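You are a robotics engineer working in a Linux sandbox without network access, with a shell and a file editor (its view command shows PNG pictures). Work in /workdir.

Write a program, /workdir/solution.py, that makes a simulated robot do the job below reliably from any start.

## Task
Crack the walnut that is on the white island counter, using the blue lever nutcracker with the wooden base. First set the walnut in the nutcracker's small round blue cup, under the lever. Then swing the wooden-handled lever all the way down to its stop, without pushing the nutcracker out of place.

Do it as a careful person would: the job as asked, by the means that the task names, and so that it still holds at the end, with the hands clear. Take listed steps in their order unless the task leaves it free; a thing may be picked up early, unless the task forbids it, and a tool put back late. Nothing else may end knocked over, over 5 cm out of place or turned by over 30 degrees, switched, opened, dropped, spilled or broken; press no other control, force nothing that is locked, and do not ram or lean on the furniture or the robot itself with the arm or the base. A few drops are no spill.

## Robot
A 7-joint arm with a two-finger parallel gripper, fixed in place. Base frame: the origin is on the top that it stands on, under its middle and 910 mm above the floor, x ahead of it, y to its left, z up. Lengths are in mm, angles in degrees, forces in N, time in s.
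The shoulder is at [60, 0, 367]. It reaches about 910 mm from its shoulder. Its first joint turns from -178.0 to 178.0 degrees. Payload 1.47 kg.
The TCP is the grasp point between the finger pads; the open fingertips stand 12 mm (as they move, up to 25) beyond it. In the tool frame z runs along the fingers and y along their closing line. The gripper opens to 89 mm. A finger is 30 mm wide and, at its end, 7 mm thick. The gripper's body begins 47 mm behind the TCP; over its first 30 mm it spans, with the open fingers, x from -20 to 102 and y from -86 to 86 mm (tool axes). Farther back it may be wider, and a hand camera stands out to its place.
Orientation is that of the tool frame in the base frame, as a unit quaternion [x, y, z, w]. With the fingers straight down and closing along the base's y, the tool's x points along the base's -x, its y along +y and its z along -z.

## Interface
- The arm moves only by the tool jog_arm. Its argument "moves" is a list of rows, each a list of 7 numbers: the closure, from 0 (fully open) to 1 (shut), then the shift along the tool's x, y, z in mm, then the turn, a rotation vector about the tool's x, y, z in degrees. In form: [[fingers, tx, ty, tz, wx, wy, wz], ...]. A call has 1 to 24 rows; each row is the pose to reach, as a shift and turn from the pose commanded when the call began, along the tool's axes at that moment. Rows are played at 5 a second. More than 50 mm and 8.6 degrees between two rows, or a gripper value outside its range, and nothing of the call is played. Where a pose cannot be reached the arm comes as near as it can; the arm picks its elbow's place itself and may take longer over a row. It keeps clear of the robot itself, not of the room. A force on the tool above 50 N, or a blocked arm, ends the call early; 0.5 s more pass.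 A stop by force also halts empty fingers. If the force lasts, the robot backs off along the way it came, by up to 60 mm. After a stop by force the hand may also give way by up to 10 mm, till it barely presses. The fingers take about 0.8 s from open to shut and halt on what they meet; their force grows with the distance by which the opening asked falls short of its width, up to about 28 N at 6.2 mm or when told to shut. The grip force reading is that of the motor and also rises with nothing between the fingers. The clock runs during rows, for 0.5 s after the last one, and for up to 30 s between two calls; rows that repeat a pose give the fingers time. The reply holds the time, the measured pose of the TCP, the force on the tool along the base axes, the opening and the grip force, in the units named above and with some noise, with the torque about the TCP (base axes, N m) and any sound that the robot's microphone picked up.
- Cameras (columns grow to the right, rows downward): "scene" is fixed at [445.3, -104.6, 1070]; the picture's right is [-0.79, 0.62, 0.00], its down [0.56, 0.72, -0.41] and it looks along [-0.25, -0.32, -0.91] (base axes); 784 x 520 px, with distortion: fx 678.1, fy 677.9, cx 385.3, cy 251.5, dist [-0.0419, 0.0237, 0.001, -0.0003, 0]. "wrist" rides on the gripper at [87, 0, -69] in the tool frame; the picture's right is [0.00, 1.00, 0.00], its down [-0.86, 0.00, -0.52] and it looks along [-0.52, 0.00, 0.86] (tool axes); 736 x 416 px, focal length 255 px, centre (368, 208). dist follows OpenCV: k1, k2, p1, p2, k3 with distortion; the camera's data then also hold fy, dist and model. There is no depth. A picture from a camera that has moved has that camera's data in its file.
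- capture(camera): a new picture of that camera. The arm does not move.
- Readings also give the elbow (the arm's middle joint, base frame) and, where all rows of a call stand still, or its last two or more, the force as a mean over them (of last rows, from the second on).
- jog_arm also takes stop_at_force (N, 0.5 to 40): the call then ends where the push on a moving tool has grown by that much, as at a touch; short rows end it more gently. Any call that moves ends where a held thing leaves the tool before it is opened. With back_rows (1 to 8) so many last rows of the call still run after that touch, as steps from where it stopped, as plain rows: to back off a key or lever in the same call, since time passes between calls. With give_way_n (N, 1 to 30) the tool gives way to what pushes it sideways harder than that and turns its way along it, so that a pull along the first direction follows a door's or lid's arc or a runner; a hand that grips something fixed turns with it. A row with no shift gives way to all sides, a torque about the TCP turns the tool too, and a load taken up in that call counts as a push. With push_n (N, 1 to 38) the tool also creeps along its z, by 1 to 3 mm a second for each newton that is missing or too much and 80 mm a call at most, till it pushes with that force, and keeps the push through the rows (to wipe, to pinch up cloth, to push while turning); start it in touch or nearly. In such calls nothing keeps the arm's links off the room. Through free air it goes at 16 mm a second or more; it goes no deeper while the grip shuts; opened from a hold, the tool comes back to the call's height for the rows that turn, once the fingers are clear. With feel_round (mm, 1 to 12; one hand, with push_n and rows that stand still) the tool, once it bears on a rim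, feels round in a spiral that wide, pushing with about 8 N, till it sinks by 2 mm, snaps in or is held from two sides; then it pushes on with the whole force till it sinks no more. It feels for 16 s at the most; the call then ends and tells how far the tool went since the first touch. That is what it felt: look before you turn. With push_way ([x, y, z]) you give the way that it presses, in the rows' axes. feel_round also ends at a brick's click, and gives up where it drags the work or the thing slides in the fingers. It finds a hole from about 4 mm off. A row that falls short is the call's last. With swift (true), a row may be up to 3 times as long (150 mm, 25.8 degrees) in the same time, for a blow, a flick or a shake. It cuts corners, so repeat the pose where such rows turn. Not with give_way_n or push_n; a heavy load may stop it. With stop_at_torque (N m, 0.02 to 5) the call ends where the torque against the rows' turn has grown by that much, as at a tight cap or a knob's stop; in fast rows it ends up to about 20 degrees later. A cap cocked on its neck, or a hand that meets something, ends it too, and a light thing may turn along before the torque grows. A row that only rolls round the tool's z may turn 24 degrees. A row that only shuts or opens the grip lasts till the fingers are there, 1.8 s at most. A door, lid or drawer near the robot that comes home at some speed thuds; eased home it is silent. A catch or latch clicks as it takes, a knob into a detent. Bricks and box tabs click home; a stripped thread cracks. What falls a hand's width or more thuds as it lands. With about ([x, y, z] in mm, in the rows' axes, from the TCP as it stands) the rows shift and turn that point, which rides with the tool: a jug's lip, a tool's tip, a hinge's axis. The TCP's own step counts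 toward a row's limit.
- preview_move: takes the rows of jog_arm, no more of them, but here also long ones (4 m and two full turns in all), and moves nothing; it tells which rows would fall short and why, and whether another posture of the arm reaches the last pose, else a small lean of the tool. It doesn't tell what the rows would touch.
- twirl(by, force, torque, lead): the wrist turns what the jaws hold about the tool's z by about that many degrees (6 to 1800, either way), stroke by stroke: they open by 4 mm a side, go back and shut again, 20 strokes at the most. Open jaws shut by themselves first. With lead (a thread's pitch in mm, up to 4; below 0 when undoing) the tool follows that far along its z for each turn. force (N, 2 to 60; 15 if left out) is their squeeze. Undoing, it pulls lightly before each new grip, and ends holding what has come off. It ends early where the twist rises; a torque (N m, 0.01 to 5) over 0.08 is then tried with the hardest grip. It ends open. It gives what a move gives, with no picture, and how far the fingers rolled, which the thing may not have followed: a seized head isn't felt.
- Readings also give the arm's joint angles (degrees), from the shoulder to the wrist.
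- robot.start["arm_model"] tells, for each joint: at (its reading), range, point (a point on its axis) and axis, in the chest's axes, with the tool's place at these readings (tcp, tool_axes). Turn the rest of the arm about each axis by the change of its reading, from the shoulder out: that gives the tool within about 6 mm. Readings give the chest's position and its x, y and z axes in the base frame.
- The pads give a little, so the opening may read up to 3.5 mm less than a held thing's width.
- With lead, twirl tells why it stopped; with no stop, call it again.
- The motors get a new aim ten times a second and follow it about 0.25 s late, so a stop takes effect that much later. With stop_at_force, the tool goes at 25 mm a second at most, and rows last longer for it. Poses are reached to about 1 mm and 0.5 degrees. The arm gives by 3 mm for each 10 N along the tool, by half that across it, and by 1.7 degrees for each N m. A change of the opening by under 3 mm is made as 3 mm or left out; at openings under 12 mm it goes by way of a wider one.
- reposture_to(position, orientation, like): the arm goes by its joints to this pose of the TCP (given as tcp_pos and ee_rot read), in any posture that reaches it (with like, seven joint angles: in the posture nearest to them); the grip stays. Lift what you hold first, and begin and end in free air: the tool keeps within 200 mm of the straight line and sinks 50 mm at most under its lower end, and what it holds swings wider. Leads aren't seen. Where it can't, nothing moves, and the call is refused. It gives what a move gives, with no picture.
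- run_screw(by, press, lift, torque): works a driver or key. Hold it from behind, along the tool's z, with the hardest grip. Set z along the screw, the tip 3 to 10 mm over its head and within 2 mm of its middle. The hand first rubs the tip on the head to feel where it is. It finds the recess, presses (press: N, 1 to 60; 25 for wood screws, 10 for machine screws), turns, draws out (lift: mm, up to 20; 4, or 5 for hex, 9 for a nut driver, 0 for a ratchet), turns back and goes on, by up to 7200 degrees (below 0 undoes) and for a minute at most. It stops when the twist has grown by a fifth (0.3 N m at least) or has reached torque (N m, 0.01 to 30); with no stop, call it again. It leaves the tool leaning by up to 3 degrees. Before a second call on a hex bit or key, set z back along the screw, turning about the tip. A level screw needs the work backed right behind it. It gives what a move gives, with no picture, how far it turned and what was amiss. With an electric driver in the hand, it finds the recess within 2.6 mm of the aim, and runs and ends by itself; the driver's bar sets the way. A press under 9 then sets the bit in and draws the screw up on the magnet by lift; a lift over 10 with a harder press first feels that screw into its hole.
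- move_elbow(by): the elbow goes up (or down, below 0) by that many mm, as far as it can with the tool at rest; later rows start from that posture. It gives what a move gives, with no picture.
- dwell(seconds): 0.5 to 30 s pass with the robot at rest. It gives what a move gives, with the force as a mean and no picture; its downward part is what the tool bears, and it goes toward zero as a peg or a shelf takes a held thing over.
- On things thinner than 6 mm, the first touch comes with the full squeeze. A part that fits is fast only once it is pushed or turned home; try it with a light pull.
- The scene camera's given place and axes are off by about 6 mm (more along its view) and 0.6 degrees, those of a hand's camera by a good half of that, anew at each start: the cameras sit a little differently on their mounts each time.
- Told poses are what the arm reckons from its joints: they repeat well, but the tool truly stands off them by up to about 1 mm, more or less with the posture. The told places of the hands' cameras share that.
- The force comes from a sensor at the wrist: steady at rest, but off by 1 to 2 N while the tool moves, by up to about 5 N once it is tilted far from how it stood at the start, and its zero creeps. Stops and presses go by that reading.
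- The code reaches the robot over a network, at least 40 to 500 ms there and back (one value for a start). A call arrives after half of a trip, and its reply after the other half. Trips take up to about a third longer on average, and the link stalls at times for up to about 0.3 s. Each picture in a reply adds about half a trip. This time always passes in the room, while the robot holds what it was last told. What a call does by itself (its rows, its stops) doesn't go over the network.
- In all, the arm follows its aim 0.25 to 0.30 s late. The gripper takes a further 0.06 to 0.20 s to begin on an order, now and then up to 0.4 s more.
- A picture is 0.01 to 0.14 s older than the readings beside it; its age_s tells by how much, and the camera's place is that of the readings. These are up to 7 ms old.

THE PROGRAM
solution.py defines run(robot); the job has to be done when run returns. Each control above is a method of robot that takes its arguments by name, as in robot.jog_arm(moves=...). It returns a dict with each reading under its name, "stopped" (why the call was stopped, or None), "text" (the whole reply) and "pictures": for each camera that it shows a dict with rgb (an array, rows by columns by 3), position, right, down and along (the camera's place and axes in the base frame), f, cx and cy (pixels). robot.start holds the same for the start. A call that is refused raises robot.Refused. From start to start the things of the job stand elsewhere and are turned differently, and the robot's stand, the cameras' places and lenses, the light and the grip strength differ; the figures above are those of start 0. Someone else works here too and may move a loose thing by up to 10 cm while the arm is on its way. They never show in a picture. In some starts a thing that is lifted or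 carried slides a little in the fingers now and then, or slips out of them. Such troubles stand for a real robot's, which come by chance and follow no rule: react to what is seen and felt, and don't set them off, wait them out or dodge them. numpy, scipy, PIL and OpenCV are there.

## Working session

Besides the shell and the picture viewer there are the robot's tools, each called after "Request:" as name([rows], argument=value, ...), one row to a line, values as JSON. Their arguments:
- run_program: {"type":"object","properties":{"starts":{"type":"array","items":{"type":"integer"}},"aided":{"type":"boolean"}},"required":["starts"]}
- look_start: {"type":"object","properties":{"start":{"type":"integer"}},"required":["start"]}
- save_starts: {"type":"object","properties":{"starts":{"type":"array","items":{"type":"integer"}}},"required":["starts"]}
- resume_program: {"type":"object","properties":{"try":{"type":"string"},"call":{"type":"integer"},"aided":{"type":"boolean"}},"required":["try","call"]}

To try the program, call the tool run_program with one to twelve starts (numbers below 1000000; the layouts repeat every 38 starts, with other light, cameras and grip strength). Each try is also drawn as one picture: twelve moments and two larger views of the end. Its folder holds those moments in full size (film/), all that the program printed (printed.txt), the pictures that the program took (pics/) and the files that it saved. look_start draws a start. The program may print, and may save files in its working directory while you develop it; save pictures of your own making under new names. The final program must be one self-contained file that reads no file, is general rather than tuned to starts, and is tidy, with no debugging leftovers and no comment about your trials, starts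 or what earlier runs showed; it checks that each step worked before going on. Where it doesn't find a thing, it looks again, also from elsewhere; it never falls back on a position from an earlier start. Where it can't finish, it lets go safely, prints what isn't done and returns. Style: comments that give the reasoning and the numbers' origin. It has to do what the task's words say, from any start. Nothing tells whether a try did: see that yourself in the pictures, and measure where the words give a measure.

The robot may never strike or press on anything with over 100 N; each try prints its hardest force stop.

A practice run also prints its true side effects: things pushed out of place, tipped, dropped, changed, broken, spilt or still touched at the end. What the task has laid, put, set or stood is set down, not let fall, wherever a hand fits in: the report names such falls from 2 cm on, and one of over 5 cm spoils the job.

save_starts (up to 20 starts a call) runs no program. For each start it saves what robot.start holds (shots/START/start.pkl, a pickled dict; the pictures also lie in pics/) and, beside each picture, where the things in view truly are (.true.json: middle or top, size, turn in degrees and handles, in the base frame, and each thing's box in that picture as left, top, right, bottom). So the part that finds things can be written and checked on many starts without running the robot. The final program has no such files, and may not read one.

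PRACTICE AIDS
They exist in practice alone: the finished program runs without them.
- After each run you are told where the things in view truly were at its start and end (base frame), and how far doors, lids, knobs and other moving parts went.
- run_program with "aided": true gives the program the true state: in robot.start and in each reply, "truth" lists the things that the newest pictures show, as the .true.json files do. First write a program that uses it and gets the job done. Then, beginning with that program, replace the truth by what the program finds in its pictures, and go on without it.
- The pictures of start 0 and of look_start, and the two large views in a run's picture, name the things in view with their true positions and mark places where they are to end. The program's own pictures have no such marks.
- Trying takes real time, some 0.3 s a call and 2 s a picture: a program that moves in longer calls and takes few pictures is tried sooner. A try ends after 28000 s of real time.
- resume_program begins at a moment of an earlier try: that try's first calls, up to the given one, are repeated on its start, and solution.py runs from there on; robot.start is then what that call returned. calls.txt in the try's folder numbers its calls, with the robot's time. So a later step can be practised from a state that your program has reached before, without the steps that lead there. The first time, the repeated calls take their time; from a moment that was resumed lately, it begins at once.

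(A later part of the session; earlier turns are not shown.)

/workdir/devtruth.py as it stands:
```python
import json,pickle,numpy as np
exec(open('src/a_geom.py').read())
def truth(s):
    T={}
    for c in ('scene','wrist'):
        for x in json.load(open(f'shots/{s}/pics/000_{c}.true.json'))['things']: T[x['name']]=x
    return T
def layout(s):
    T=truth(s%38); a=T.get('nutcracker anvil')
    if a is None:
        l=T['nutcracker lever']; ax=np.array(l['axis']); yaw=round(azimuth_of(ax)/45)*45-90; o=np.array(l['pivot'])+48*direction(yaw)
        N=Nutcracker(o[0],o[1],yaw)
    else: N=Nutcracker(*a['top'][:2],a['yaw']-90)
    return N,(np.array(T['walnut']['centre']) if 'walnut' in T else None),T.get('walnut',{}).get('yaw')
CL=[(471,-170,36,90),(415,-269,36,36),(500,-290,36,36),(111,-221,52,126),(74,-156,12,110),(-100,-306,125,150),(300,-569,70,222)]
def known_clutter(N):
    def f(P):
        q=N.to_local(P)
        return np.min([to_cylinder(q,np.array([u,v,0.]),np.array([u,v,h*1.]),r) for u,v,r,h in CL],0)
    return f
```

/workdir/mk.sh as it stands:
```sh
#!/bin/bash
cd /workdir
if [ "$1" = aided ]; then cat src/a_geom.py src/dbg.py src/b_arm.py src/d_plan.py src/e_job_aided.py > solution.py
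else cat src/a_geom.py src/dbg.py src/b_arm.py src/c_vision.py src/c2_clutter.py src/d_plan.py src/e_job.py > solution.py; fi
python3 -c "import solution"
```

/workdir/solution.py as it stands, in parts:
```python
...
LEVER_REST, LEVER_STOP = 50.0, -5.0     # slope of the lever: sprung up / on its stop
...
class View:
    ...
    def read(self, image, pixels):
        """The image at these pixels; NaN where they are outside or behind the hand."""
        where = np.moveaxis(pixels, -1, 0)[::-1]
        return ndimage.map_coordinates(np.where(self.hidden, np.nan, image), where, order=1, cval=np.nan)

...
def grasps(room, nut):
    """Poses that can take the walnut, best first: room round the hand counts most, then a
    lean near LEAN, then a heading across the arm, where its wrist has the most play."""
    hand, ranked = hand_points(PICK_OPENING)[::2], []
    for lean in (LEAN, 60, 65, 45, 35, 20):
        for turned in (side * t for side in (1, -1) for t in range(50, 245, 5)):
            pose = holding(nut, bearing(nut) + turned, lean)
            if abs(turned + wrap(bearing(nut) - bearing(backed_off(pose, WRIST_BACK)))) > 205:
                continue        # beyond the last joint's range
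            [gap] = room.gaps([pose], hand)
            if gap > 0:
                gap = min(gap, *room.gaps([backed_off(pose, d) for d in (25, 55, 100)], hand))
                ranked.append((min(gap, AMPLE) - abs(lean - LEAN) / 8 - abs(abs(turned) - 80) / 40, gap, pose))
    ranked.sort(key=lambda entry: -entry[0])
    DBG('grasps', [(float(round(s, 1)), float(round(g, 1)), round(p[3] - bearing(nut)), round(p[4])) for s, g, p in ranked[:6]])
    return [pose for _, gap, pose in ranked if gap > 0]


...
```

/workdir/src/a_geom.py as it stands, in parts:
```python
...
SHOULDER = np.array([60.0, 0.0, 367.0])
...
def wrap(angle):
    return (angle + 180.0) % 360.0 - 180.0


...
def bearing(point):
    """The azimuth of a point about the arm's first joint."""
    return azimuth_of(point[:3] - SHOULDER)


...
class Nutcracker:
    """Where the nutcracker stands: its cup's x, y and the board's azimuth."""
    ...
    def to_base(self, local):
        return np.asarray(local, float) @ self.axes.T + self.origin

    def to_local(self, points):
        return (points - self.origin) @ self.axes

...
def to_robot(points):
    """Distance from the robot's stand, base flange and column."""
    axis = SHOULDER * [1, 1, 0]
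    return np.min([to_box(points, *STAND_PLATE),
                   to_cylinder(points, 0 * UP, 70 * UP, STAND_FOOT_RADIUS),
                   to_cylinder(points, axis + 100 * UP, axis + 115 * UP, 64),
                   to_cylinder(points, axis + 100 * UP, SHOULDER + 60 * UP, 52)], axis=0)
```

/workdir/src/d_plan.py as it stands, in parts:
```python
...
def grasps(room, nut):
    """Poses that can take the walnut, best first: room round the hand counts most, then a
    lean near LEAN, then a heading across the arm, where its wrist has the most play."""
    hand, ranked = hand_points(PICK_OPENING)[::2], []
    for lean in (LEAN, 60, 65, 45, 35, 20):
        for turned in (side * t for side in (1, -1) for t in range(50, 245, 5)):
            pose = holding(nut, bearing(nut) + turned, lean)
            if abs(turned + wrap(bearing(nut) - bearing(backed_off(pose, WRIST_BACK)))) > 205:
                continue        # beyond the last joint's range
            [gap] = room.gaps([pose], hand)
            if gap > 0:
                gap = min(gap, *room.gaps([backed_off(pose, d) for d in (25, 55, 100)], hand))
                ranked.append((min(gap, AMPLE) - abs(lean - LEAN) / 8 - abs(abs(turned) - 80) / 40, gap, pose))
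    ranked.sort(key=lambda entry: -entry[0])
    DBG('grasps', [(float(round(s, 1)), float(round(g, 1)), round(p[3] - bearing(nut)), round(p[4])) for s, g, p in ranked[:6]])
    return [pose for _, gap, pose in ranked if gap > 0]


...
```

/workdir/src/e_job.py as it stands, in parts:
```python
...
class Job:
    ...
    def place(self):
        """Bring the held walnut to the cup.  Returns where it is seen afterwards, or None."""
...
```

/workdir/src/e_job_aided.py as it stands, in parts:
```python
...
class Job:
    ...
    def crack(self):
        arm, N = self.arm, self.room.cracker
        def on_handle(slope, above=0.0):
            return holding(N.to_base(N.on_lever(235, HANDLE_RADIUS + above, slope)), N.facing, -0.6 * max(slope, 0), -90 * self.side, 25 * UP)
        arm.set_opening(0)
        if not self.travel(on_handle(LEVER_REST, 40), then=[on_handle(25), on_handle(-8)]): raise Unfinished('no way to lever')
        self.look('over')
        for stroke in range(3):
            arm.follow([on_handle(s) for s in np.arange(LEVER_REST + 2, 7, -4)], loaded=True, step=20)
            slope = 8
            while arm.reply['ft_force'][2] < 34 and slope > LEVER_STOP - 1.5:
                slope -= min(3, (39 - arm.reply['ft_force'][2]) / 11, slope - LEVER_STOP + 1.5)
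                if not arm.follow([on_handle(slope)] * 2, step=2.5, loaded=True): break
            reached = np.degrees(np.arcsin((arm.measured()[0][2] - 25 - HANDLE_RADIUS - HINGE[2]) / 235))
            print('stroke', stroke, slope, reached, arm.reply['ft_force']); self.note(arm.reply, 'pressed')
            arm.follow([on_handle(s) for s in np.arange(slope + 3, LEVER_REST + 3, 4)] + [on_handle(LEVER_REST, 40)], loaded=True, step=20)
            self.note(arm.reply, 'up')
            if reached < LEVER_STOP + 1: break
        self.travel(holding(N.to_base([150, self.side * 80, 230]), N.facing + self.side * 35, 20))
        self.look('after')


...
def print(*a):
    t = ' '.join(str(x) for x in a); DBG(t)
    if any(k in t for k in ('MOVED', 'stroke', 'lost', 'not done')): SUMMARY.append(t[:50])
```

```bash
cd /workdir; cat src/e_job.py
```

```text
# ---------------------------------------------------------------------------
# The job
# ---------------------------------------------------------------------------

# Survey poses: azimuth from the nutcracker's, radius, turn from the arm's heading, lean.  The
# first five look in towards the robot, the others outwards, so that nothing hides in all of them.
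SURVEY = [(a, 400, 0, 15) for a in (-60, -30, 0, 30, 60)] + [(a, 280, -160, 10) for a in (54, 18, -18, -54)]
SURVEY_HEIGHT = 400.0           # 100 mm over the raised handle
SQUEEZE = 15.0                  # an opening far enough under the walnut's width for the full grip
OVER_RIM = 62.0                 # the walnut's middle on its way in: 8 mm of air under it
PRESS_AT = 235.0                # along the lever: 30 mm from the handle's end


def lifted(grasp):
    return shifted(backed_off(grasp, 45), 5 * UP)


def at_cup(cracker, side, back=0.0):
    """The walnut held over the cup, or `back` before it.  Lean, heading and roll bring the
    hand in under the lever with the camera passing beside it."""
    point = cracker.origin + back * direction(cracker.yaw + side * 14) + OVER_RIM * UP
    return holding(point, cracker.facing + side * 14, 68, side * 15)


def on_handle(cracker, side, slope, follow, above=0.0):
    """The shut fingertips across the handle, leaning by the share `follow` of the lever's slope."""
    point = cracker.to_base(cracker.on_lever(PRESS_AT, HANDLE_RADIUS + above, slope))
    return holding(point, cracker.facing, -follow * max(slope, 0), -90 * side, fingertip(0) * UP)


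class Job:
    def __init__(self, robot):
        self.robot, self.arm, self.kinematics = robot, Arm(robot), Kinematics(robot.start)
        self.mount = np.zeros(6)    # the wrist camera's error
        self.room = None
        self.side = 0               # 0 while the hand is up, clear of everything
        self.blocked = []           # grasps that ran into something

    # Looking

    def look(self):
        shot = self.robot.capture(camera="wrist")
        view = View(shot["pictures"]["wrist"], (*self.arm.measured(), self.arm.width()))
        view.mount(self.mount)
        LOG(self, shot)
        return view

    def go_home(self):
        home = around_robot(bearing(self.arm.pose), 400, 420)
        self.arm.swing(home)
        self.arm.reposture(home)

    def survey(self):
        """Find the nutcracker, the walnut and what else stands round them; returns the walnut."""
        self.go_home()
        ahead = bearing(self.room.cracker.origin if self.room else self.arm.pose)
        cracker, views = None, []
        for offset in (0, -35, 35, -70, 70, -105, 105):
            rise = 80 if views else 0       # a second round looks from higher up as well
            if not self.arm.swing(around_robot(ahead + offset, 400, SURVEY_HEIGHT + 60, lean=15)):
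                continue
            guess = spot_nutcracker([self.look()]) or cracker
            if guess is None:
                continue
            middle = ahead + offset if views else bearing(guess.origin)
            poses = [around_robot(middle + a, r, SURVEY_HEIGHT + rise, turned, lean) for a, r, turned, lean in SURVEY]
            views = [self.look() for pose in poses if self.arm.swing(pose)]
            self.go_home()
            cracker, mount = fit_nutcracker(views, spot_nutcracker(views) or guess)
            nut = spot_walnut(views, resting_places(cracker)) if cracker else None
            if nut is not None:
                self.mount, self.room = mount, Room(cracker, Clutter(views, cracker, nut).distance)
                return nut
        raise Unfinished("the walnut was not found" if cracker else "the nutcracker was not found")

    def walnut_near(self, expected):
        """Where a new picture shows the walnut: as expected, or clearly somewhere near; else None."""
        views, places = [self.look()], resting_places(self.room.cracker)
        away = np.linalg.norm((places - expected)[:, :2], axis=1)
        nut = spot_walnut(views, places[away < 12])
        return nut if nut is not None else spot_walnut(views, places[away < 130], least=0.7)

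    def cracker_in_place(self, view):
        """Whether the nutcracker stands where the survey found it; one picture tells that to 5 mm."""
        seen, _ = fit_nutcracker([view], self.room.cracker, self.mount)
        return seen is not None and (np.abs(seen.place - self.room.cracker.place) < (10, 10, 3)).all()

    # Moving

    def ways(self, start, joints, goal, side, opening, then=(), carrying=False):
        """Clear routes that the arm can follow, each with the joint angles after `then`."""
        for way in itertools.islice(routes(self.room, start, goal, side, hand_points(opening)[::2], carrying), 20):
            end = self.kinematics.play(joints, [start, *way, *then])
            if end is not None:
                DBG('  route', [p.round().tolist() for p in way])
                yield way, end

    def travel(self, goal, then=(), carrying=False):
        """Go to the goal in such a way that the poses `then` can follow."""
        arm = self.arm
        for way, _ in self.ways(arm.pose, arm.joints(), goal, self.side, arm.width(), then, carrying):
            if arm.can_follow([*way, *then]):
                return arm.follow(way, step=25 if carrying else 35)
        return False

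    def withdraw(self):
        """Bring the hand up, clear of everything."""
        if self.side:
            if not any(self.travel(around_robot(bearing(self.arm.pose), r, 400, self.side * 80)) for r in (580, 480)):
                raise Unfinished("the hand has no clear way up")
            self.side = 0
            self.go_home()

    def stretch_out(self):
        """From far out the elbow stays on top as the hand comes down."""
        if not self.side:
            self.arm.swing(around_robot(bearing(self.arm.pose), 580, 400))

    # The walnut

    def holds_walnut(self):
        return self.arm.opening == SQUEEZE and 25 < self.arm.width() < 42

    def approach(self, nut):
        """Go to 100 mm before the best grasp from which the walnut can also be brought to the cup."""
        arm, cracker = self.arm, self.room.cracker
        options = [g for g in grasps(self.room, nut) if all(np.abs(g - bad).max() > 12 for bad in self.blocked)][:20]
        for _ in range(2):
            self.stretch_out()
            for grasp in options:
                side = np.sign(grasp[3] - bearing(nut))
                if self.side == -side:
                    continue
                then = [grasp, lifted(grasp)]
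                for way, joints in itertools.islice(
                        self.ways(arm.pose, arm.joints(), backed_off(grasp, 100), side, PICK_OPENING, then), 2):
                    onward = self.ways(lifted(grasp), joints, at_cup(cracker, side, 130), side, 2 * NUT_RADIUS,
                                       [at_cup(cracker, side)], carrying=True)
                    if any(onward) and arm.can_follow([*way, *then]):
                        self.side = side
                        return grasp if arm.follow(way) else None
            if not self.side:
                break
            self.withdraw()
        raise Unfinished("the hand cannot get at the walnut where it lies")

    def pick(self, nut):
        """Try to take the walnut.  If that fails, returns where it is seen now, or None."""
        arm = self.arm
        arm.set_opening(PICK_OPENING)
        grasp = self.approach(nut)
        if grasp is None:
            return None
        for next_stop in (35, 0):
            seen = self.walnut_near(nut)
            if seen is None or np.linalg.norm(seen - nut) > 8:
                break
            grasp, nut = shifted(grasp, seen - nut), seen
            if not arm.follow([shifted(backed_off(grasp, next_stop), -arm.lag())], step=10, stop_at_force=5):
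                self.blocked.append(grasp)
                break
        else:
            arm.set_opening(SQUEEZE)
            if self.holds_walnut():
                arm.follow([lifted(grasp)], step=15)
            if self.holds_walnut():
                return None
            arm.set_opening(PICK_OPENING)
        arm.follow([backed_off(grasp, 100)], step=20)
        return self.walnut_near(nut)

    def set_down(self, floor):
        """Lower the held walnut until it or a finger touches, let go and draw the fingers away."""
        arm = self.arm
        height = (arm.pose[:3] + axes_of(arm.pose) @ GRIP)[2] - (floor + NUT_HALF_HEIGHT)
        arm.follow([shifted(arm.pose, -(height + 3) * UP)], step=2, stop_at_force=4)
        arm.follow([shifted(arm.pose, 1.5 * UP)])       # takes the load off the fingers
        arm.set_opening(arm.width() + 9)
        arm.follow([shifted(arm.pose, 8 * UP), shifted(backed_off(arm.pose, 50), 8 * UP)], step=8)

    def place(self):
        """Bring the held walnut to the cup.  Returns where it is seen afterwards, or None."""
        arm, side, cracker = self.arm, self.side, self.room.cracker
        before = at_cup(cracker, side, 130)
        if self.travel(before, [at_cup(cracker, side)], carrying=True) and self.holds_walnut():
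            if self.cracker_in_place(self.look()) and arm.follow([at_cup(cracker, side, 45)], step=20) and self.holds_walnut():
                if arm.follow([shifted(at_cup(cracker, side), -arm.lag())], step=10, stop_at_force=5):
                    self.centre_over(cracker)
                    self.set_down(CUP_FLOOR)
                arm.follow([before], step=20)
                if not self.holds_walnut():
                    return self.walnut_near(cracker.origin)
        if self.holds_walnut():
            self.set_down(0)
        return None

    def centre_over(self, cracker):
        """The fingers centre the walnut sideways; how far out it sits in them is seen against the cup."""
        middle, [match] = fit_walnut([self.look()], cracker.origin + OVER_RIM * UP)
        ahead = direction(self.arm.pose[3])
        DBG('centre', (cracker.origin - middle).round(1), match)
        if match > 0.2:     # the fingers hide its sides
            self.arm.follow([shifted(self.arm.pose, ahead * np.clip((cracker.origin - middle) @ ahead, -8, 8))], step=4)

    # The lever

    def go_over_handle(self):
        """Returns the share of the lever's slope that the hand can follow within its reach."""
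        cracker = self.room.cracker
        self.arm.set_opening(0)
        for _ in range(2):
            self.stretch_out()
            self.side = self.side or 1
            for follow in (0.6, 0.45, 0.3, 0.15):
                top, *stroke = [on_handle(cracker, self.side, slope, follow, above)
                                for slope, above in ((LEVER_REST, 40), (35, 0), (15, 0), (LEVER_STOP - 2, 0))]
                if np.linalg.norm(wrist_joint(top) - SHOULDER) < UPPER_ARM + FOREARM - 20 and self.travel(top, stroke):
                    return follow
            self.withdraw()
        raise Unfinished("the walnut is in the cup, but the hand cannot get to the lever")

    def stroke(self, follow, most):
        """Push the lever down until it is on its stop or takes `most` N, and let it up again.
        True if it was on its stop."""
        arm, cracker = self.arm, self.room.cracker

        def pose(slope, above=0.0):
            return on_handle(cracker, self.side, slope, follow, above)

        def push():
            return arm.reply["ft_force"][2]

        # The ram meets the walnut at a slope of about 3 degrees.  From there on, arm and
        # lever yield so that the push grows by up to 11 N for each degree asked.
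        slope, last = 8.0, LEVER_STOP - 1.5
        moving = arm.follow([pose(s) for s in np.linspace(LEVER_REST + 2, slope, 12)], step=20, loaded=True)
        while moving and push() < most and slope > last:
            slope = max(last, slope - min(3, (most + 5 - push()) / 11))
            moving = arm.follow([pose(slope)] * 2, step=2.5 if slope > LEVER_STOP + 1 else 1.2, loaded=True)
        height = arm.measured()[0][2] - fingertip(0) - HANDLE_RADIUS - HINGE[2]
        reached, bearing_on = np.degrees(np.arcsin(height / PRESS_AT)), push() > 8
        DBG('stroke', slope, reached, push())
        arm.follow([pose(s) for s in np.linspace(reached + 2, LEVER_REST + 2, 14)] + [pose(LEVER_REST, 40)],
                   step=20, loaded=True)
        return bearing_on and reached < LEVER_STOP + 0.8

    def crack(self):
        """True once the lever has been on its stop with the walnut under it."""
        follow, cracker = self.go_over_handle(), self.room.cracker
        view = self.look()
        if not (self.cracker_in_place(view) and cup_is_filled(view, cracker)):
            return False
        # The shell breaks under the first stroke and collapses when the lever lets off, so it takes
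        # a second one to reach the stop.  The pushes stay under the 50 N at which the arm gives up.
        if not any(self.stroke(follow, most) for most in (34, 34, 42, 42)):
            raise Unfinished("the walnut is in the cup, but the lever did not go down to its stop")
        view = self.look()
        if not self.cracker_in_place(view):
            print("The nutcracker is not seen in its old place.")
            return True
        return cup_is_filled(view, cracker)

    def do(self):
        nut = None
        for _ in range(12):
            if nut is None:
                self.withdraw()
                nut = self.survey()
            if np.linalg.norm((nut - self.room.cracker.origin)[:2]) > CUP_RADIUS / 2:
                nut = self.pick(nut)
                if self.holds_walnut():
                    nut = self.place()
            elif self.crack():
                return
            else:
                nut = None
        raise Unfinished("the walnut would not stay in the hand or the cup")

    def finish(self):
        if self.holds_walnut():
            self.set_down(0)
        self.withdraw()


def run(robot):
    job = Job(robot)
    try:
        job.do()
        print("The walnut is cracked: the lever has been down to its stop.")
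    except (Unfinished, robot.Refused) as reason:
        print(f"Not done, the walnut is not cracked: {reason}.")
    try:
        job.finish()
    except (Unfinished, robot.Refused) as reason:
        print(f"The hand stays where it is: {reason}.")
```

```bash
cd /workdir; cat t25.py; echo ------; cat t18.py; echo ------; cat t22.py; echo; cat summ.sh; ls runs | tail -30
```

```text
import sys
from t22 import *
l=int(sys.argv[1]); R=room_of(l); N=R.cracker
for v in (100,73,40,20,0,-20,-40,-73,-100):
    line=''
    for u in (0,25,48,60,80,110,150,190,228,250):
        on=abs(v)<54 and u<209
        if np.hypot(u,v)<46: line+='    .   '; continue
        w=N.to_base([u,v,39 if on else 15])
        j=Job.__new__(Job); j.arm=A(bearing(R.cracker.origin)-54); j.kinematics=K; j.side=0; j.blocked=[]; j.room=R
        try: g=j.approach(w); line+='%5d/%2d'%(g[3]-bearing(w),R.gaps([g],hand_points(52))[0])
        except Unfinished: line+=' FAIL%3d'%len(grasps(R,w))
    print('%5d'%v,line,flush=True)
------
import sys,time,pickle,numpy as np,solution as S
from solution import *
from devtruth import layout,known_clutter
S.DBG=lambda *a:None
st=pickle.load(open('shots/0/start.pkl','rb')); K=Kinematics(st)
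class A:
    def __init__(s,b):
        s.pose=around_robot(b,400,420); s.q=np.array([b,-15.3,0,117.5,0,78,0.]); s.opening=52; s.log=[]
    def joints(s): return s.q
    def width(s): return s.opening
    def set_opening(s,o): s.opening=o
    def can_follow(s,p): return True
    def follow(s,p,**k):
        q=K.play(s.q,[s.pose,*p])
        if q is None: s.log.append('X'); return False
        s.q,s.pose=q,p[-1]; s.log.append('%d(z%d J3 %d J7 %d)'%(len(p),max(x[2] for x in p),q[2],q[6])); return True
    def swing(s,p): return s.follow([p])
    def reposture(s,p): s.pose=p; s.q=np.array([bearing(p),-15.3,0,117.5,0,78,0.]); s.log.append('R')
def trial(s,w=None):
    N,w0,_=layout(s); N=Nutcracker(*N.place); w=w0 if w is None else w
    if w is None: return
    j=Job.__new__(Job); j.arm=A(bearing(N.origin)-54); j.kinematics=K; j.side=0; j.blocked=[]; j.room=Room(N,known_clutter(N))
    t=time.time()
    try:
        g=j.approach(w); j.arm.log.append('[g %d %d]'%(g[3]-bearing(w),g[4])); j.arm.follow([g,lifted(g)]); j.arm.opening=34
        ok=j.travel(at_cup(N,j.side,130),[at_cup(N,j.side)],True); j.arm.follow([at_cup(N,j.side),at_cup(N,j.side,130)])
        f=j.go_over_handle(); j.arm.log.append('f%.2f'%f); j.withdraw()
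    except Unfinished as e: j.arm.log.append('FAIL '+str(e))
    print(s,w[:2].round(),'%.0fs'%(time.time()-t),' '.join(j.arm.log[1:]),flush=True)
if __name__=='__main__':
    for s in range(int(sys.argv[1]),38,2): trial(s)
------
import sys,glob,pickle,os
from rl import *
from devtruth import layout,known_clutter
from t18 import A,K
def run_of(l):
    for r in sorted(glob.glob('runs/02[3-9]_*')):
        if int(r.split('start')[1])%38==l and os.path.exists(r+'/log.json'): return r
def room_of(l):
    f=f'/tmp/room{l}.pkl'
    if not os.path.exists(f):
        V,N,m,nut,C=world(run_of(l) or run_of(2)); C.field=C.field.astype(np.float32); del C.raw; pickle.dump((N.place,C),open(f,'wb'))
    p,C=pickle.load(open(f,'rb')); return Room(Nutcracker(*p),C.distance)
def samples(l,n):
    N,w0,_=layout(l); N=Nutcracker(*N.place); rng=np.random.default_rng(l); kc=known_clutter(N); out=[]
    while len(out)<n:
        w=w0+rng.uniform(45,100)*direction(rng.uniform(0,360)); q=N.to_local(w); P=np.array([w,w+60*UP])
        if min(kc(w[None])[0],to_robot(P).min(),to_box(q,*BOARD))>18 and q[1]<215: out.append(w)
    return out
if __name__=='__main__':
    for l in range(int(sys.argv[1]),38,2):
        R=room_of(l)
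        for w in samples(l,8):
            j=Job.__new__(Job); j.arm=A(bearing(R.cracker.origin)-54); j.kinematics=K; j.side=0; j.blocked=[]; j.room=R
            try: g=j.approach(w); res='ok %d %d gap %.1f'%(g[3]-bearing(w),g[4],R.gaps([g],hand_points(52))[0])
            except Unfinished: res='FAIL %d'%len(grasps(R,w))
            print(l,w[:2].round(),R.cracker.to_local(w)[:2].round(),res,flush=True)

#!/bin/sh
for r in "$@"; do echo "$r | $(grep -E '^(centre|filled|stroke)' $r/dbg.txt | python3 -c "
import sys,re
print(' '.join(re.sub(r'(\.\d)\d+',r'\1',' '.join(l.split())) if not l.startswith('filled') else l.strip()[:11] for l in sys.stdin))") | $(grep -B3 'grip 0 ' $r/dbg.txt | grep '^nut' | tail -1 | cut -c1-40) | $(grep -c 'look' $r/dbg.txt) looks $(grep -c stopped $r/dbg.txt) stops"; done
025_start52
025_start53
025_start54
025_start55
025_start56
025_start57
025_start58
025_start59
025_start60
025_start61
025_start62
025_start63
026_start42
026_start45
026_start46
026_start48
026_start54
026_start59
027_start64
027_start65
027_start66
027_start67
027_start68
027_start69
027_start70
027_start71
027_start72
027_start73
027_start74
027_start75
```

```bash
cd /workdir; export OMP_NUM_THREADS=1; cat > t26.py <<'E'
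from t22 import *
for l in range(0,38):
    N,w,_=layout(l); N=Nutcracker(*N.place)
    e=N.to_base([228,0,15])
    print(l,N.place.round(),'turned',round(N.facing-bearing(N.origin)),'end',e.round(),'r',round(np.linalg.norm((e-SHOULDER)[:2])),'turned_end',round(wrap(N.facing-bearing(e))),'robot gap',to_robot(e[None]).round(), None if w is None else N.to_local(w).round())
E
python3 t26.py
```

```text
0 [ 446. -403. -225.] turned 1 end [ 285. -242.   15.] r 330 turned_end 2 robot gap [193.] [360.  71.  15.]
1 [ 446. -403. -225.] turned 1 end [ 285. -242.   15.] r 330 turned_end 2 robot gap [193.] [233.  98.  15.]
2 [ 446. -403. -225.] turned 1 end [ 285. -242.   15.] r 330 turned_end 2 robot gap [193.] [366.  95.  15.]
3 [ 446. -403. -225.] turned 1 end [ 285. -242.   15.] r 330 turned_end 2 robot gap [193.] [396. 103.  15.]
4 [  30. -600.   90.] turned 3 end [  30. -372.   15.] r 373 turned_end 5 robot gap [247.] [441. -47.  15.]
5 [ 446. -403. -225.] turned 1 end [ 285. -242.   15.] r 330 turned_end 2 robot gap [193.] [275.   5.  15.]
6 [ 481. -438. -225.] turned 1 end [ 320. -277.   15.] r 380 turned_end 2 robot gap [240.] [345. 116.  15.]
7 [ 445. -403. -225.] turned 1 end [ 284. -242.   15.] r 329 turned_end 2 robot gap [192.] [288. 110.  15.]
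8 [ 445. -403. -225.] turned 1 end [ 284. -242.   15.] r 329 turned_end 2 robot gap [192.] [288. 139.  15.]
9 [ 481. -438. -225.] turned 1 end [ 320. -277.   15.] r 380 turned_end 2 robot gap [240.] [273.  68.  15.]
10 [ 446. -403. -225.] turned 1 end [ 285. -242.   15.] r 330 turned_end 2 robot gap [193.] [474. -91.  15.]
11 [ 446. -403. -225.] turned 1 end [ 285. -242.   15.] r 330 turned_end 2 robot gap [193.] [390. -82.  15.]
12 [ 446. -403. -225.] turned 1 end [ 285. -242.   15.] r 330 turned_end 2 robot gap [193.] [474. -81.  15.]
13 [ 481. -438. -225.] turned 1 end [ 320. -277.   15.] r 380 turned_end 2 robot gap [240.] [291. -87.  15.]
14 [  30. -600.   90.] turned 3 end [  30. -372.   15.] r 373 turned_end 5 robot gap [247.] [442. -56.  15.]
15 [ 446. -403. -225.] turned 1 end [ 285. -242.   15.] r 330 turned_end 2 robot gap [193.] [167. 130.  15.]
16 [ 446. -403. -225.] turned 1 end [ 285. -242.   15.] r 330 turned_end 2 robot gap [193.] [472. -68.  15.]
17 [ 445. -403. -225.] turned 1 end [ 284. -242.   15.] r 329 turned_end 2 robot gap [192.] [329. -64.  15.]
18 [ 445. -403. -225.] turned 1 end [ 284. -242.   15.] r 329 turned_end 2 robot gap [192.] [390. -25.  15.]
19 [ 481. -438. -225.] turned 1 end [ 320. -277.   15.] r 380 turned_end 2 robot gap [240.] [299. -62.  15.]
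20 [ 481. -438. -225.] turned 1 end [ 320. -277.   15.] r 380 turned_end 2 robot gap [240.] [503. -57.  15.]
21 [  30. -650.   90.] turned 3 end [  30. -422.   15.] r 423 turned_end 4 robot gap [296.] [457. -16.  15.]
22 [  30. -600.   90.] turned 3 end [  30. -372.   15.] r 373 turned_end 5 robot gap [247.] [413.   3.  15.]
23 [ 481. -438. -225.] turned 1 end [ 320. -277.   15.] r 380 turned_end 2 robot gap [240.] [368. -90.  15.]
24 [ 446. -403. -225.] turned 1 end [ 285. -242.   15.] r 330 turned_end 2 robot gap [193.] [405. 104.  15.]
25 [ 481. -438. -225.] turned 1 end [ 320. -277.   15.] r 380 turned_end 2 robot gap [240.] [496. -40.  15.]
26 [ 446. -403. -225.] turned 1 end [ 285. -242.   15.] r 330 turned_end 2 robot gap [193.] [356. -55.  15.]
27 [ 481. -438. -225.] turned 1 end [ 320. -277.   15.] r 380 turned_end 2 robot gap [240.] [247. 146.  15.]
28 [ 445. -403. -225.] turned 1 end [ 284. -242.   15.] r 329 turned_end 2 robot gap [192.] [354. 128.  15.]
29 [ 481. -438. -225.] turned 1 end [ 320. -277.   15.] r 380 turned_end 2 robot gap [240.] [333.  63.  15.]
30 [ 481. -438. -225.] turned 1 end [ 320. -277.   15.] r 380 turned_end 2 robot gap [240.] [ 352. -102.   15.]
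31 [ 446. -403. -225.] turned 1 end [ 285. -242.   15.] r 330 turned_end 2 robot gap [193.] [293. -67.  15.]
32 [ 481. -438. -225.] turned 1 end [ 320. -277.   15.] r 380 turned_end 2 robot gap [240.] [464.  85.  15.]
33 [ 446. -403. -225.] turned 1 end [ 285. -242.   15.] r 330 turned_end 2 robot gap [193.] [467. -69.  15.]
34 [ 446. -403. -225.] turned 1 end [ 285. -242.   15.] r 330 turned_end 2 robot gap [193.] [422. 122.  15.]
35 [ 481. -438. -225.] turned 1 end [ 320. -277.   15.] r 380 turned_end 2 robot gap [240.] [386.  40.  15.]
36 [ 446. -403. -225.] turned 1 end [ 285. -242.   15.] r 330 turned_end 2 robot gap [193.] [171. 136.  15.]
37 [ 446. -403. -225.] turned 1 end [ 285. -242.   15.] r 330 turned_end 2 robot gap [193.] [245. 132.  15.]
```

```bash
cd /workdir; export OMP_NUM_THREADS=1; cp -r src src_bak_ctx; sed -i 's/for lean in (LEAN, 60, 65, 45, 35, 20):/for lean in (LEAN, 60, 65, 45, 35, 20, 10, 0):/' src/d_plan.py; ./mk.sh; (timeout 550 python3 t25.py 2 > /tmp/a2.txt &  timeout 550 python3 t25.py 4 > /tmp/a4.txt; wait); cat /tmp/a2.txt; echo; cat /tmp/a4.txt
```

```text
  100    80/20   80/20   80/20   80/20   80/20   85/22   85/21   85/21   80/22   80/22
   73    95/ 6  100/ 7  100/ 8  100/ 8  100/ 8  100/ 8  100/ 7  100/ 9   70/22   80/20
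   40     .      65/18   75/19   80/19   80/19   80/19   80/19   80/19 -165/13 -140/18
   20     .       .      50/13   50/19   80/19   80/19   80/19   80/19 -170/ 8 -145/16
    0     .       .    FAIL  0   50/ 7   80/14   80/19   80/19   80/19 -170/ 6 -150/17
  -20     .       .    FAIL  0   50/ 2   80/13   80/19   80/19   80/19 -175/ 6 -155/18
  -40     .    FAIL  0   50/ 0   50/ 4   70/17   80/19   80/19   80/19  160/ 9 -160/16
  -73    95/ 4   95/ 1 FAIL  4 FAIL  3 FAIL  2 FAIL  3   80/ 3   85/ 6  -75/17  -75/21
 -100   100/ 8  140/ 5   50/ 5   50/ 5   60/ 8   70/12   75/20   80/22   80/21   80/22

  100    80/20   80/20   80/20   80/20   85/22   85/21   85/21   85/21   80/22   80/22
   73    90/ 4   95/ 6   95/ 6  100/ 8  100/ 7  100/ 7  105/ 7  100/ 9   75/20   80/21
   40     .      65/19   75/19   80/19   80/19   80/19   80/19   80/19 -165/13 -140/19
   20     .       .      50/13   55/19   80/19   80/19   80/19   80/19 -170/ 9 -145/17
    0     .       .    FAIL  0   50/ 8   80/15   80/19   80/19   80/19 -175/10 -145/16
  -20     .       .    FAIL  0   50/ 2   80/13   80/19   80/19   80/19  180/10 -150/17
  -40     .    FAIL  0   50/ 0   50/ 4   75/16   80/19   80/19   80/19  165/10 -165/17
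  -73    95/ 5   85/ 7   85/ 1   80/ 1   95/ 1   80/ 1   85/ 3   85/10  -69/18  -70/21
 -100   105/ 8  145/ 4   50/ 3   55/ 6   55/10   75/13   80/20   80/22   85/21   80/20
```

```bash
cd /workdir; export OMP_NUM_THREADS=1
python3 - <<'E'
import re
p='src/e_job.py'; s=open(p).read()
s=s.replace("""        # The ram meets the walnut at a slope of about 3 degrees.  From there on, arm and
        # lever yield so that the push grows by up to 11 N for each degree asked.
        slope, last = 8.0, LEVER_STOP - 1.5
""","""        # The ram meets the walnut at a slope of 3 degrees, or 12 if that stands on end.  From there
        # on, arm and lever yield so that the push grows by up to 11 N for each degree asked.
        slope, last = 14.0, LEVER_STOP - 1.5
""")
s=s.replace("reached < LEVER_STOP + 0.8","reached < LEVER_STOP + 1")
open(p,'w').write(s)
E
./mk.sh; sed -i 's/for lean in (LEAN, 60, 65, 45, 35, 20, 10, 0):/for lean in (10, 0):/; s/for t in range(50, 245, 5)):/for t in range(160, 190, 5)):/' solution.py; grep -n "for lean in\|range(160" solution.py
```

```text
782:    for lean in (10, 0):
783:        for turned in (side * t for side in (1, -1) for t in range(160, 190, 5)):
```

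Request:
run_program(starts=[43,55,67])

```text
start 43: the program ran to its end; ended at 144 s after 76 calls; force stops 0; side effects: none; picture: runs/028_start43/film.png
truly, at the start (base frame, mm): walnut middle [247.0, -212.0, 15.0], turned 33.0 degrees; nutcracker anvil top [445.0, -403.0, 32.0], turned -135.0 degrees; nutcracker lever middle [406.0, -364.0, 204.0], turned to -0.0 degrees (shut 0.0, open 55.0)
truly, at the end (base frame, mm): nutcracker anvil top [445.0, -403.0, 32.0], turned -135.0 degrees; nutcracker lever middle [406.0, -364.0, 204.0], turned to -0.0 degrees (shut 0.0, open 55.0); nutcracker middle [398.0, -355.0, 51.0], turned -135.0 degrees; batter jug middle [518.0, -188.0, 63.0], turned -105.0 degrees
truly, parts that move: nutcracker lever turns from 0 (shut) to 55 (open) degrees: -0 at the start, -0 to 55 on the way, -0 at the end; waffle iron lid turns from 0 (shut) to 102 (open) degrees: -0 at the start, -0 to -0 on the way, -0 at the end; citrus press lever turns from 0 (shut) to 55 (open) degrees: -0 at the start, -0 to -0 on the way, -0 at the end; napkin drawer slides from 0 (shut) to 316 (open) mm: 0 at the start, 0 to 0 on the way, 0 at the end; cookie mold drawer slides from 0 (shut) to 316 (open) mm: 0 at the start, 0 to 0 on the way, 0 at the end; waffle iron switch turns from 0 (shut) to 44 (open) degrees: -0 at the start, -0 to -0 on the way, -0 at the end
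The walnut is cracked: the lever has been down to its stop.

start 55: the program ran to its end; ended at 146 s after 78 calls; force stops 0; side effects: none; picture: runs/028_start55/film.png
truly, at the start (base frame, mm): walnut middle [258.0, -125.0, 15.0], turned -164.0 degrees; nutcracker anvil top [445.0, -403.0, 32.0], turned -135.0 degrees; nutcracker lever middle [406.0, -364.0, 204.0], turned to -0.0 degrees (shut 0.0, open 55.0); nutcracker middle [398.0, -355.0, 51.0], turned -135.0 degrees; batter jug middle [518.0, -188.0, 63.0], turned -105.0 degrees
truly, at the end (base frame, mm): nutcracker anvil top [446.0, -403.0, 32.0], turned -135.0 degrees; nutcracker lever middle [406.0, -364.0, 204.0], turned to -0.0 degrees (shut 0.0, open 55.0); nutcracker middle [398.0, -355.0, 51.0], turned -135.0 degrees; batter jug middle [518.0, -188.0, 63.0], turned -105.0 degrees
truly, parts that move: nutcracker lever turns from 0 (shut) to 55 (open) degrees: -0 at the start, -0 to 55 on the way, -0 at the end; waffle iron lid turns from 0 (shut) to 102 (open) degrees: -0 at the start, -0 to -0 on the way, -0 at the end; citrus press lever turns from 0 (shut) to 55 (open) degrees: -0 at the start, -0 to -0 on the way, -0 at the end; napkin drawer slides from 0 (shut) to 316 (open) mm: 0 at the start, 0 to 0 on the way, 0 at the end; cookie mold drawer slides from 0 (shut) to 316 (open) mm: 0 at the start, 0 to 0 on the way, 0 at the end; waffle iron switch turns from 0 (shut) to 44 (open) degrees: -0 at the start, -0 to -0 on the way, -0 at the end
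The walnut is cracked: the lever has been down to its stop.

start 67: the program ran to its end; ended at 154 s after 85 calls; force stops 0; side effects: none; picture: runs/028_start67/film.png
truly, at the start (base frame, mm): walnut middle [201.0, -247.0, 15.0], turned -156.0 degrees; nutcracker anvil top [481.0, -438.0, 32.0], turned -135.0 degrees; nutcracker lever middle [442.0, -399.0, 204.0], turned to -0.0 degrees (shut 0.0, open 55.0)
truly, at the end (base frame, mm): nutcracker anvil top [481.0, -438.0, 32.0], turned -135.0 degrees; nutcracker lever middle [442.0, -399.0, 204.0], turned to -0.0 degrees (shut 0.0, open 55.0); nutcracker middle [433.0, -391.0, 51.0], turned -135.0 degrees; batter jug middle [554.0, -224.0, 63.0], turned -105.0 degrees
truly, parts that move: nutcracker lever turns from 0 (shut) to 55 (open) degrees: -0 at the start, -0 to 55 on the way, -0 at the end; citrus press lever turns from 0 (shut) to 55 (open) degrees: -0 at the start, -0 to -0 on the way, -0 at the end; napkin drawer slides from 0 (shut) to 316 (open) mm: 0 at the start, 0 to 0 on the way, 0 at the end; cookie mold drawer slides from 0 (shut) to 316 (open) mm: 0 at the start, 0 to 0 on the way, 0 at the end; ramekin drawer slides from 0 (shut) to 316 (open) mm: 0 at the start, 0 to 0 on the way, 0 at the end; waffle iron switch turns from 0 (shut) to 44 (open) degrees: -0 at the start, -0 to -0 on the way, -0 at the end; waffle iron lid turns from 0 (shut) to 102 (open) degrees: -0 at the start, -0 to -0 on the way, -0 at the end
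The walnut is cracked: the lever has been down to its stop.
```

```bash
cd /workdir; ./summ.sh runs/028_*; grep -E "^(grasps|  route|   grip|stroke)" runs/028_start43/dbg.txt | cut -c1-200; grep -E "^(grasps|   grip|stroke)" runs/028_start67/dbg.txt | cut -c1-200
```

```text
runs/028_start43 | centre [ -0.2 0.5 -62. ] 0.3 filled 0.87 stroke -1.9 1.4 35.0 stroke -6.5 -4.7 16.7 filled 0.87 | nut [(0.88, [448.0, -405.0, 47.0])] | 17 looks 1 stops
runs/028_start55 | centre [ 1.1 0. -62. ] 0.4 filled 0.81 stroke -2.4 1.1 37.3 stroke -6.5 -4.8 19.4 filled 0.81 | nut [(0.82, [452.0, -399.0, 47.0])] | 17 looks 1 stops
runs/028_start67 | centre [ 0.1 1. -62. ] 0.4 filled 0.81 stroke -2.6 1.3 36.6 stroke -6.5 -4.7 18.4 filled 0.81 | nut [(0.86, [488.0, -441.0, 47.0])] | 20 looks 1 stops
   grip 52.0 52.0 [-0.2, 0.0, -0.4]
grasps [(12.4, 35.0, 160, 10), (12.4, 35.0, -160, 10), (12.2, 35.0, 165, 10), (12.2, 35.0, -165, 10), (12.1, 35.0, 170, 10), (12.1, 35.0, -170, 10)]
  route [[-15.0, -454.0, 370.0, 11.0, 55.0, 0.0], [251.0, -225.0, 130.0, 111.0, 10.0, 0.0]]
  route [[322.0, -332.0, 74.0, -31.0, 68.0, 15.0]]
   grip 15.0 37.5 [0.2, 0.0, 0.3]
  route [[322.0, -332.0, 74.0, -31.0, 68.0, 15.0]]
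   grip 46.5 46.7 [0.9, 0.9, -0.4]
   grip 0 0.0 [-0.6, -1.2, -0.4]
  route [[263.0, -413.0, 220.0, 46.0, 55.0, 0.0], [442.0, -437.0, 400.0, 31.0, 0.0, 0.0], [409.0, -367.0, 316.0, -45.0, -30.0, -90.0]]
stroke -1.9272727272727277 1.4611885406594565 35.0
stroke -6.5 -4.786116820340736 16.7
  route [[459.0, -421.0, 400.0, 34.0, 0.0, 0.0]]
   grip 52.0 52.0 [-0.2, -0.1, 0.1]
grasps [(12.4, 35.0, 160, 10), (12.4, 35.0, -160, 10), (12.2, 35.0, 165, 10), (12.2, 35.0, -165, 10), (12.1, 35.0, 170, 10), (12.1, 35.0, -170, 10)]
   grip 52.0 52.0 [0.1, 0.0, -0.2]
grasps [(11.4, 19.1, 160, 10), (7.2, 14.9, 165, 10), (5.6, 13.5, 170, 10), (5.2, 12.8, -160, 10), (5.0, 12.8, -165, 10), (4.9, 12.8, -170, 10)]
   grip 15.0 37.5 [0.1, 0.1, 0.1]
   grip 46.5 46.0 [1.7, 1.3, 0.5]
   grip 0 0.0 [0.0, -0.4, 0.7]
stroke -2.6909090909090905 1.314858467368609 36.6
stroke -6.5 -4.786116820340736 18.4
```

View /workdir/runs/028_start43/film.png

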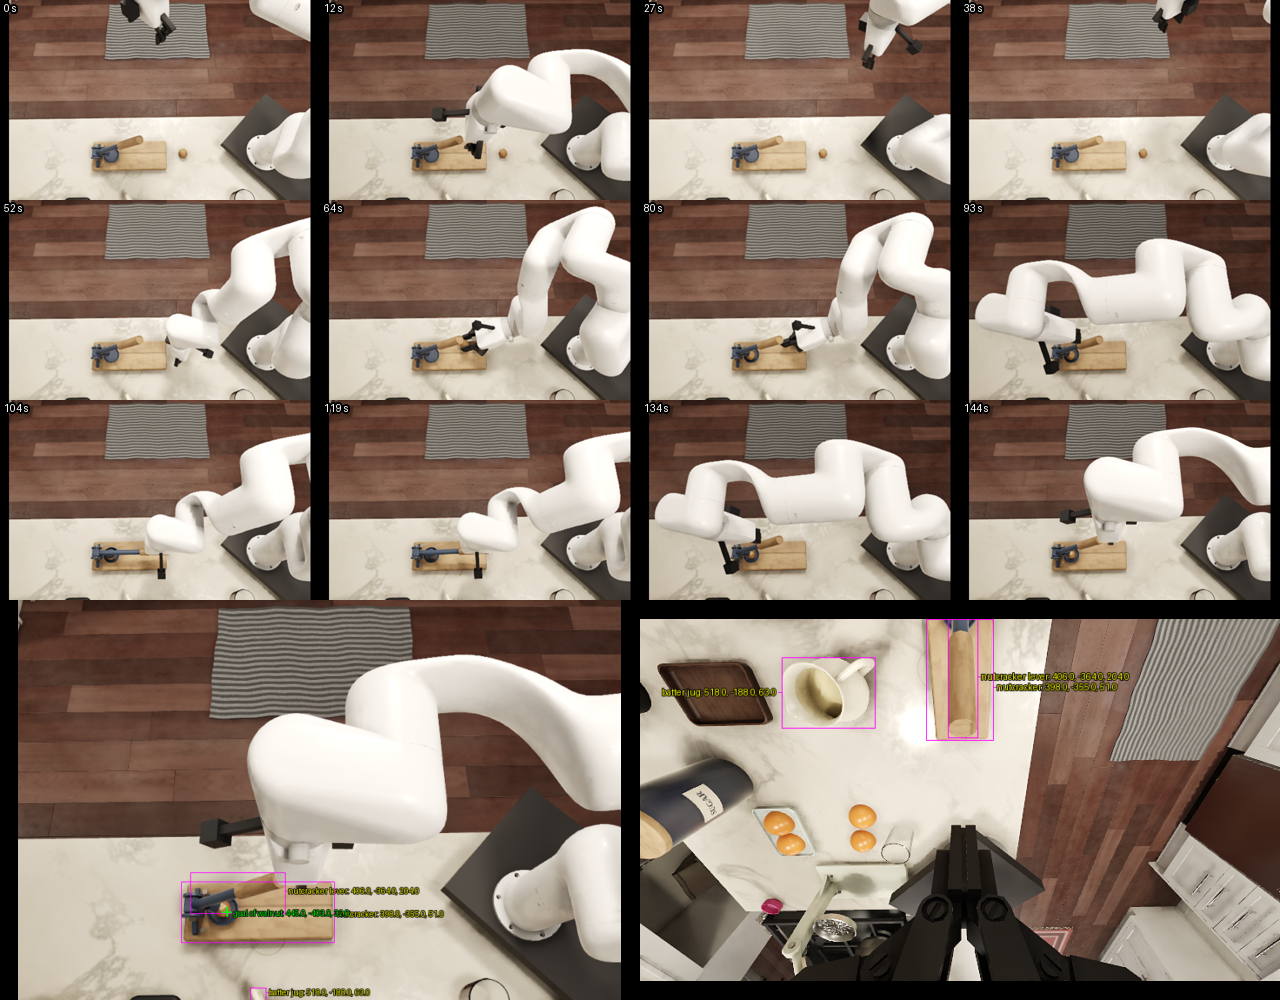

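```bash
cd /workdir; grep -n -A30 "^filled" runs/028_start43/dbg.txt | cut -c1-220 | head -50; sed -n 48,70p runs/028_start43/calls.txt | cut -c1-200; grep -il "crack" runs/028_start43/*.txt
```

```text
72:filled 0.875
73-   at [ 321.1 -281.3  175.8] [-1.1 -0.5  1.3] [-45.  -8. -90.] [-46, 4, -1, 138, -1, 46, -91] E 0 [0.4, -1.2, 1.3] 0.0  
74-   at [ 318.6 -278.4  163.9] [-0.8 -0.4  1.1] [-45.  -7. -90.] [-46, 4, -1, 141, -1, 42, -91] E 0 [0.7, -0.8, 1.7] 0.0  
75-   at [ 315.7 -275.7  152. ] [-1.3 -0.1  1.2] [-45.  -5. -90.] [-46, 4, -1, 144, -1, 36, -91] E 0 [0.0, -0.2, 2.3] 0.0  
76-   at [ 314.1 -273.9  139.9] [-0.9 -0.3  1.2] [-45.  -3. -90.] [-46, 5, -1, 146, -1, 32, -91] E 0 [0.5, -0.6, 1.5] 0.0  
77-   at [ 312.7 -272.6  129.7] [-0.8 -0.5  3.2] [-45.  -1. -90.] [-46, 6, -1, 148, 0, 27, -93] E 1 [-1.0, 0.8, 7.9] 0.0  
78-   at [ 312.1 -272.   125.9] [-0.5 -0.8 11. ] [-45.   0. -90.] [-46, 6, -1, 150, 0, 24, -93] E 3 [-6.8, 7.0, 26.9] 0.0  
79-   at [ 312.  -272.   124.3] [-0.5 -0.9 13.9] [-45.   0. -90.] [-46, 6, -1, 150, 1, 24, -93] E 3 [-8.9, 9.1, 35.0] 0.0  
80-stroke -1.9272727272727277 1.4611885406594565 35.0
81-   at [ 407.9 -368.2  316.8] [-0.9 -0.7  0.3] [-45. -30. -90.] [-47, 36, 1, 68, -1, 106, -91] E 0 [0.5, -0.6, 0.4] 0.0  
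82-   at [ 321.3 -281.1  175.6] [-0.9 -0.3  1.1] [-45.  -8. -90.] [-47, 4, 0, 138, -1, 46, -91] E 0 [0.1, -0.4, 2.0] 0.0  
83-   at [ 318.4 -278.4  164. ] [-1.  -0.4  1.2] [-45.  -7. -90.] [-47, 4, 0, 141, -1, 42, -91] E 0 [0.5, -0.7, 1.4] 0.0  
84-   at [ 315.7 -275.5  151.6] [-1.3  0.1  0.8] [-45.  -5. -90.] [-47, 5, 0, 144, -1, 37, -91] E 0 [-0.1, -0.3, 2.0] 0.0  
85-   at [ 313.6 -273.8  139.4] [-1.4 -0.2  0.7] [-45.  -3. -90.] [-47, 5, 0, 146, -1, 32, -91] E 0 [-0.4, 0.1, 1.6] 0.0  
86-   at [ 312.5 -272.4  127.3] [-1.  -0.3  0.8] [-45.  -1. -90.] [-47, 6, 0, 148, -1, 27, -91] E 0 [-0.5, 0.2, 2.1] 0.0  
87-   at [ 311.6 -271.6  115.5] [-1.  -0.4  1.3] [-45.   0. -90.] [-47, 8, 0, 150, -1, 23, -91] E 0 [-0.7, 0.4, 2.1] 0.0  
88-   at [ 311.4 -271.5  102.8] [-1.2 -0.4  0.9] [-45.   0. -90.] [-47, 11, 0, 149, -1, 20, -91] E 0 [0.0, 0.0, 2.2] 0.0  thud
89-   at [ 311.6 -271.5   98.7] [-1.2 -0.1  7.1] [-45.   0. -90.] [-47, 12, 0, 149, -1, 20, -91] E 3 [-4.3, 5.0, 16.7] 0.0  
90-stroke -6.5 -4.786116820340736 16.7
91-   at [ 408.1 -367.6  316.6] [-0.7 -0.1  0.1] [-45. -30. -90.] [-46, 36, 0, 68, 0, 107, -92] E -1 [0.2, -0.8, 0.2] 0.0  
92-## look 16 crack 133.7
93-fit [ 4.4557e+02 -4.0372e+02  1.3487e+02 -2.2300e+00  2.6000e-01  2.0900e+00
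94- -4.3000e-01  3.0000e-02  1.0000e-02] 118 0.88
95:filled 0.875
96-  route [[459.0, -421.0, 400.0, 34.0, 0.0, 0.0]]
97-   preview every row is in reach
98-   at [ 456.6 -419.   397.2] [-0.7 -0.5  0.5] [30. -1. -4.] [-44, 21, -3, 78, 0, 81, -81] E -1 [-0.3, 0.4, 0.5] 0.0  
99-   at [ 459.3 -420.8  400.4] [-0.  -0.2  0.4] [34.  0.  0.] [-44, 21, -3, 78, 1, 82, -81] E 0 [-0.2, 0.0, 0.3] 0.0  
100-   at [ 335.  -290.1  420.3] [-0.4 -0.   0.3] [-46.   0.   0.] [-42, -16, -4, 118, -1, 78, 1] E -1 [-0.1, 0.2, 0.6] 0.0  
101-   repost [ 335. -290.  420.  -46.    0.    0.] [-44.6, -15.3, -1.6, 117.5, -0.5, 77.9, 0.3]
48 78.1 s capture
49 80.3 s jog_arm
50 82.4 s preview_move
51 88.0 s jog_arm
52 93.4 s jog_arm
53 93.5 s capture
54 96.9 s jog_arm
55 98.8 s jog_arm
56 100.6 s jog_arm
57 102.5 s jog_arm
58 104.3 s jog_arm
59 106.2 s jog_arm
60 107.5 s jog_arm
61 111.5 s jog_arm
62 114.8 s jog_arm
63 116.7 s jog_arm
64 118.5 s jog_arm
65 120.4 s jog_arm
66 122.3 s jog_arm
67 124.1 s jog_arm
68 127.2 s jog_arm
69 129.9 s jog_arm
70 133.7 s jog_arm
runs/028_start43/dbg.txt
runs/028_start43/printed.txt
```

```bash
cd /workdir; for r in runs/027_* runs/028_*; do echo $r $(grep -E "^   at" $r/dbg.txt | grep -E "[a-z] *$" | grep -v "by that" | sed -E 's/^   at (\[[^]]*\]).* ([a-z, ]+)$/\1 \2/' | tr '\n' ';' | cut -c1-200); done; grep -h -i -o "crack[a-z]*" runs/027_start64/calls.txt | sort | uniq -c; ls runs/028_start43
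```

```text
runs/027_start64 [ 440.9 -390.9 64.1] aske ;[ 313.8 -270.1 102.3] thud;
runs/027_start65 [ 470. -433.5 61.8] ask ;[ 348.8 -306.9 103.8] thud;
runs/027_start66 [ 435.2 -399.1 64. ] aske ;[ 312.3 -271.6 102.6] thud;
runs/027_start67 [ 472.8 -435.3 61.2] aske ;[ 349.2 -306.4 101.7] thud;
runs/027_start68 [ 472.4 -435. 62.4] aske ;[ 350.6 -307.4 102. ] thud;
runs/027_start69 [ 433.6 -398.7 62.8] aske ;[ 312. -270.8 103. ] thud;
runs/027_start70 [ 468.2 -432.2 63.5] aske ;[ 346.3 -305.5 102.4] thud;
runs/027_start71 [ 441.4 -391.7 62.3] aske ;[ 313.2 -269.1 103.2] thud;
runs/027_start72 [ 434.5 -396.9 63.2] aske ;[ 312.1 -269.1 102.3] thud;
runs/027_start73 [ 469.2 -431.9 62.8] aske ;[ 346.9 -304.6 102.4] thud;
runs/027_start74 [ 433.3 -398.1 63.5] aske ;[ 312.3 -270.1 102.7] thud;
runs/027_start75 [ 433.3 -397.7 64.2] aske ;[ 311.8 -271.4 102.3] thud;
runs/028_start43 [ 434.7 -398.8 63.2] aske ;[ 311.4 -271.5 102.8] thud;
runs/028_start55 [ 435.4 -397.4 62.4] aske ;[ 312. -269.7 102.5] thud;
runs/028_start67 [ 471.9 -434.2 62.4] aske ;[ 348.5 -307.3 102.8] thud;
calls.txt
dbg.txt
film
film.png
log.json
pics
printed.txt
solution.py
```

```bash
cd /workdir; ls runs/028_start43/pics | tail -6; python3 - <<'E'
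import glob,cv2,numpy as np
f=sorted(glob.glob('runs/028_start43/pics/*wrist.png'))[-3:]
ims=[cv2.imread(x) for x in f]
cv2.imwrite('/tmp/last.png',np.vstack(ims))
E
```

```text
060_wrist.json
060_wrist.png
068_wrist.json
068_wrist.png
091_wrist.json
091_wrist.png
```

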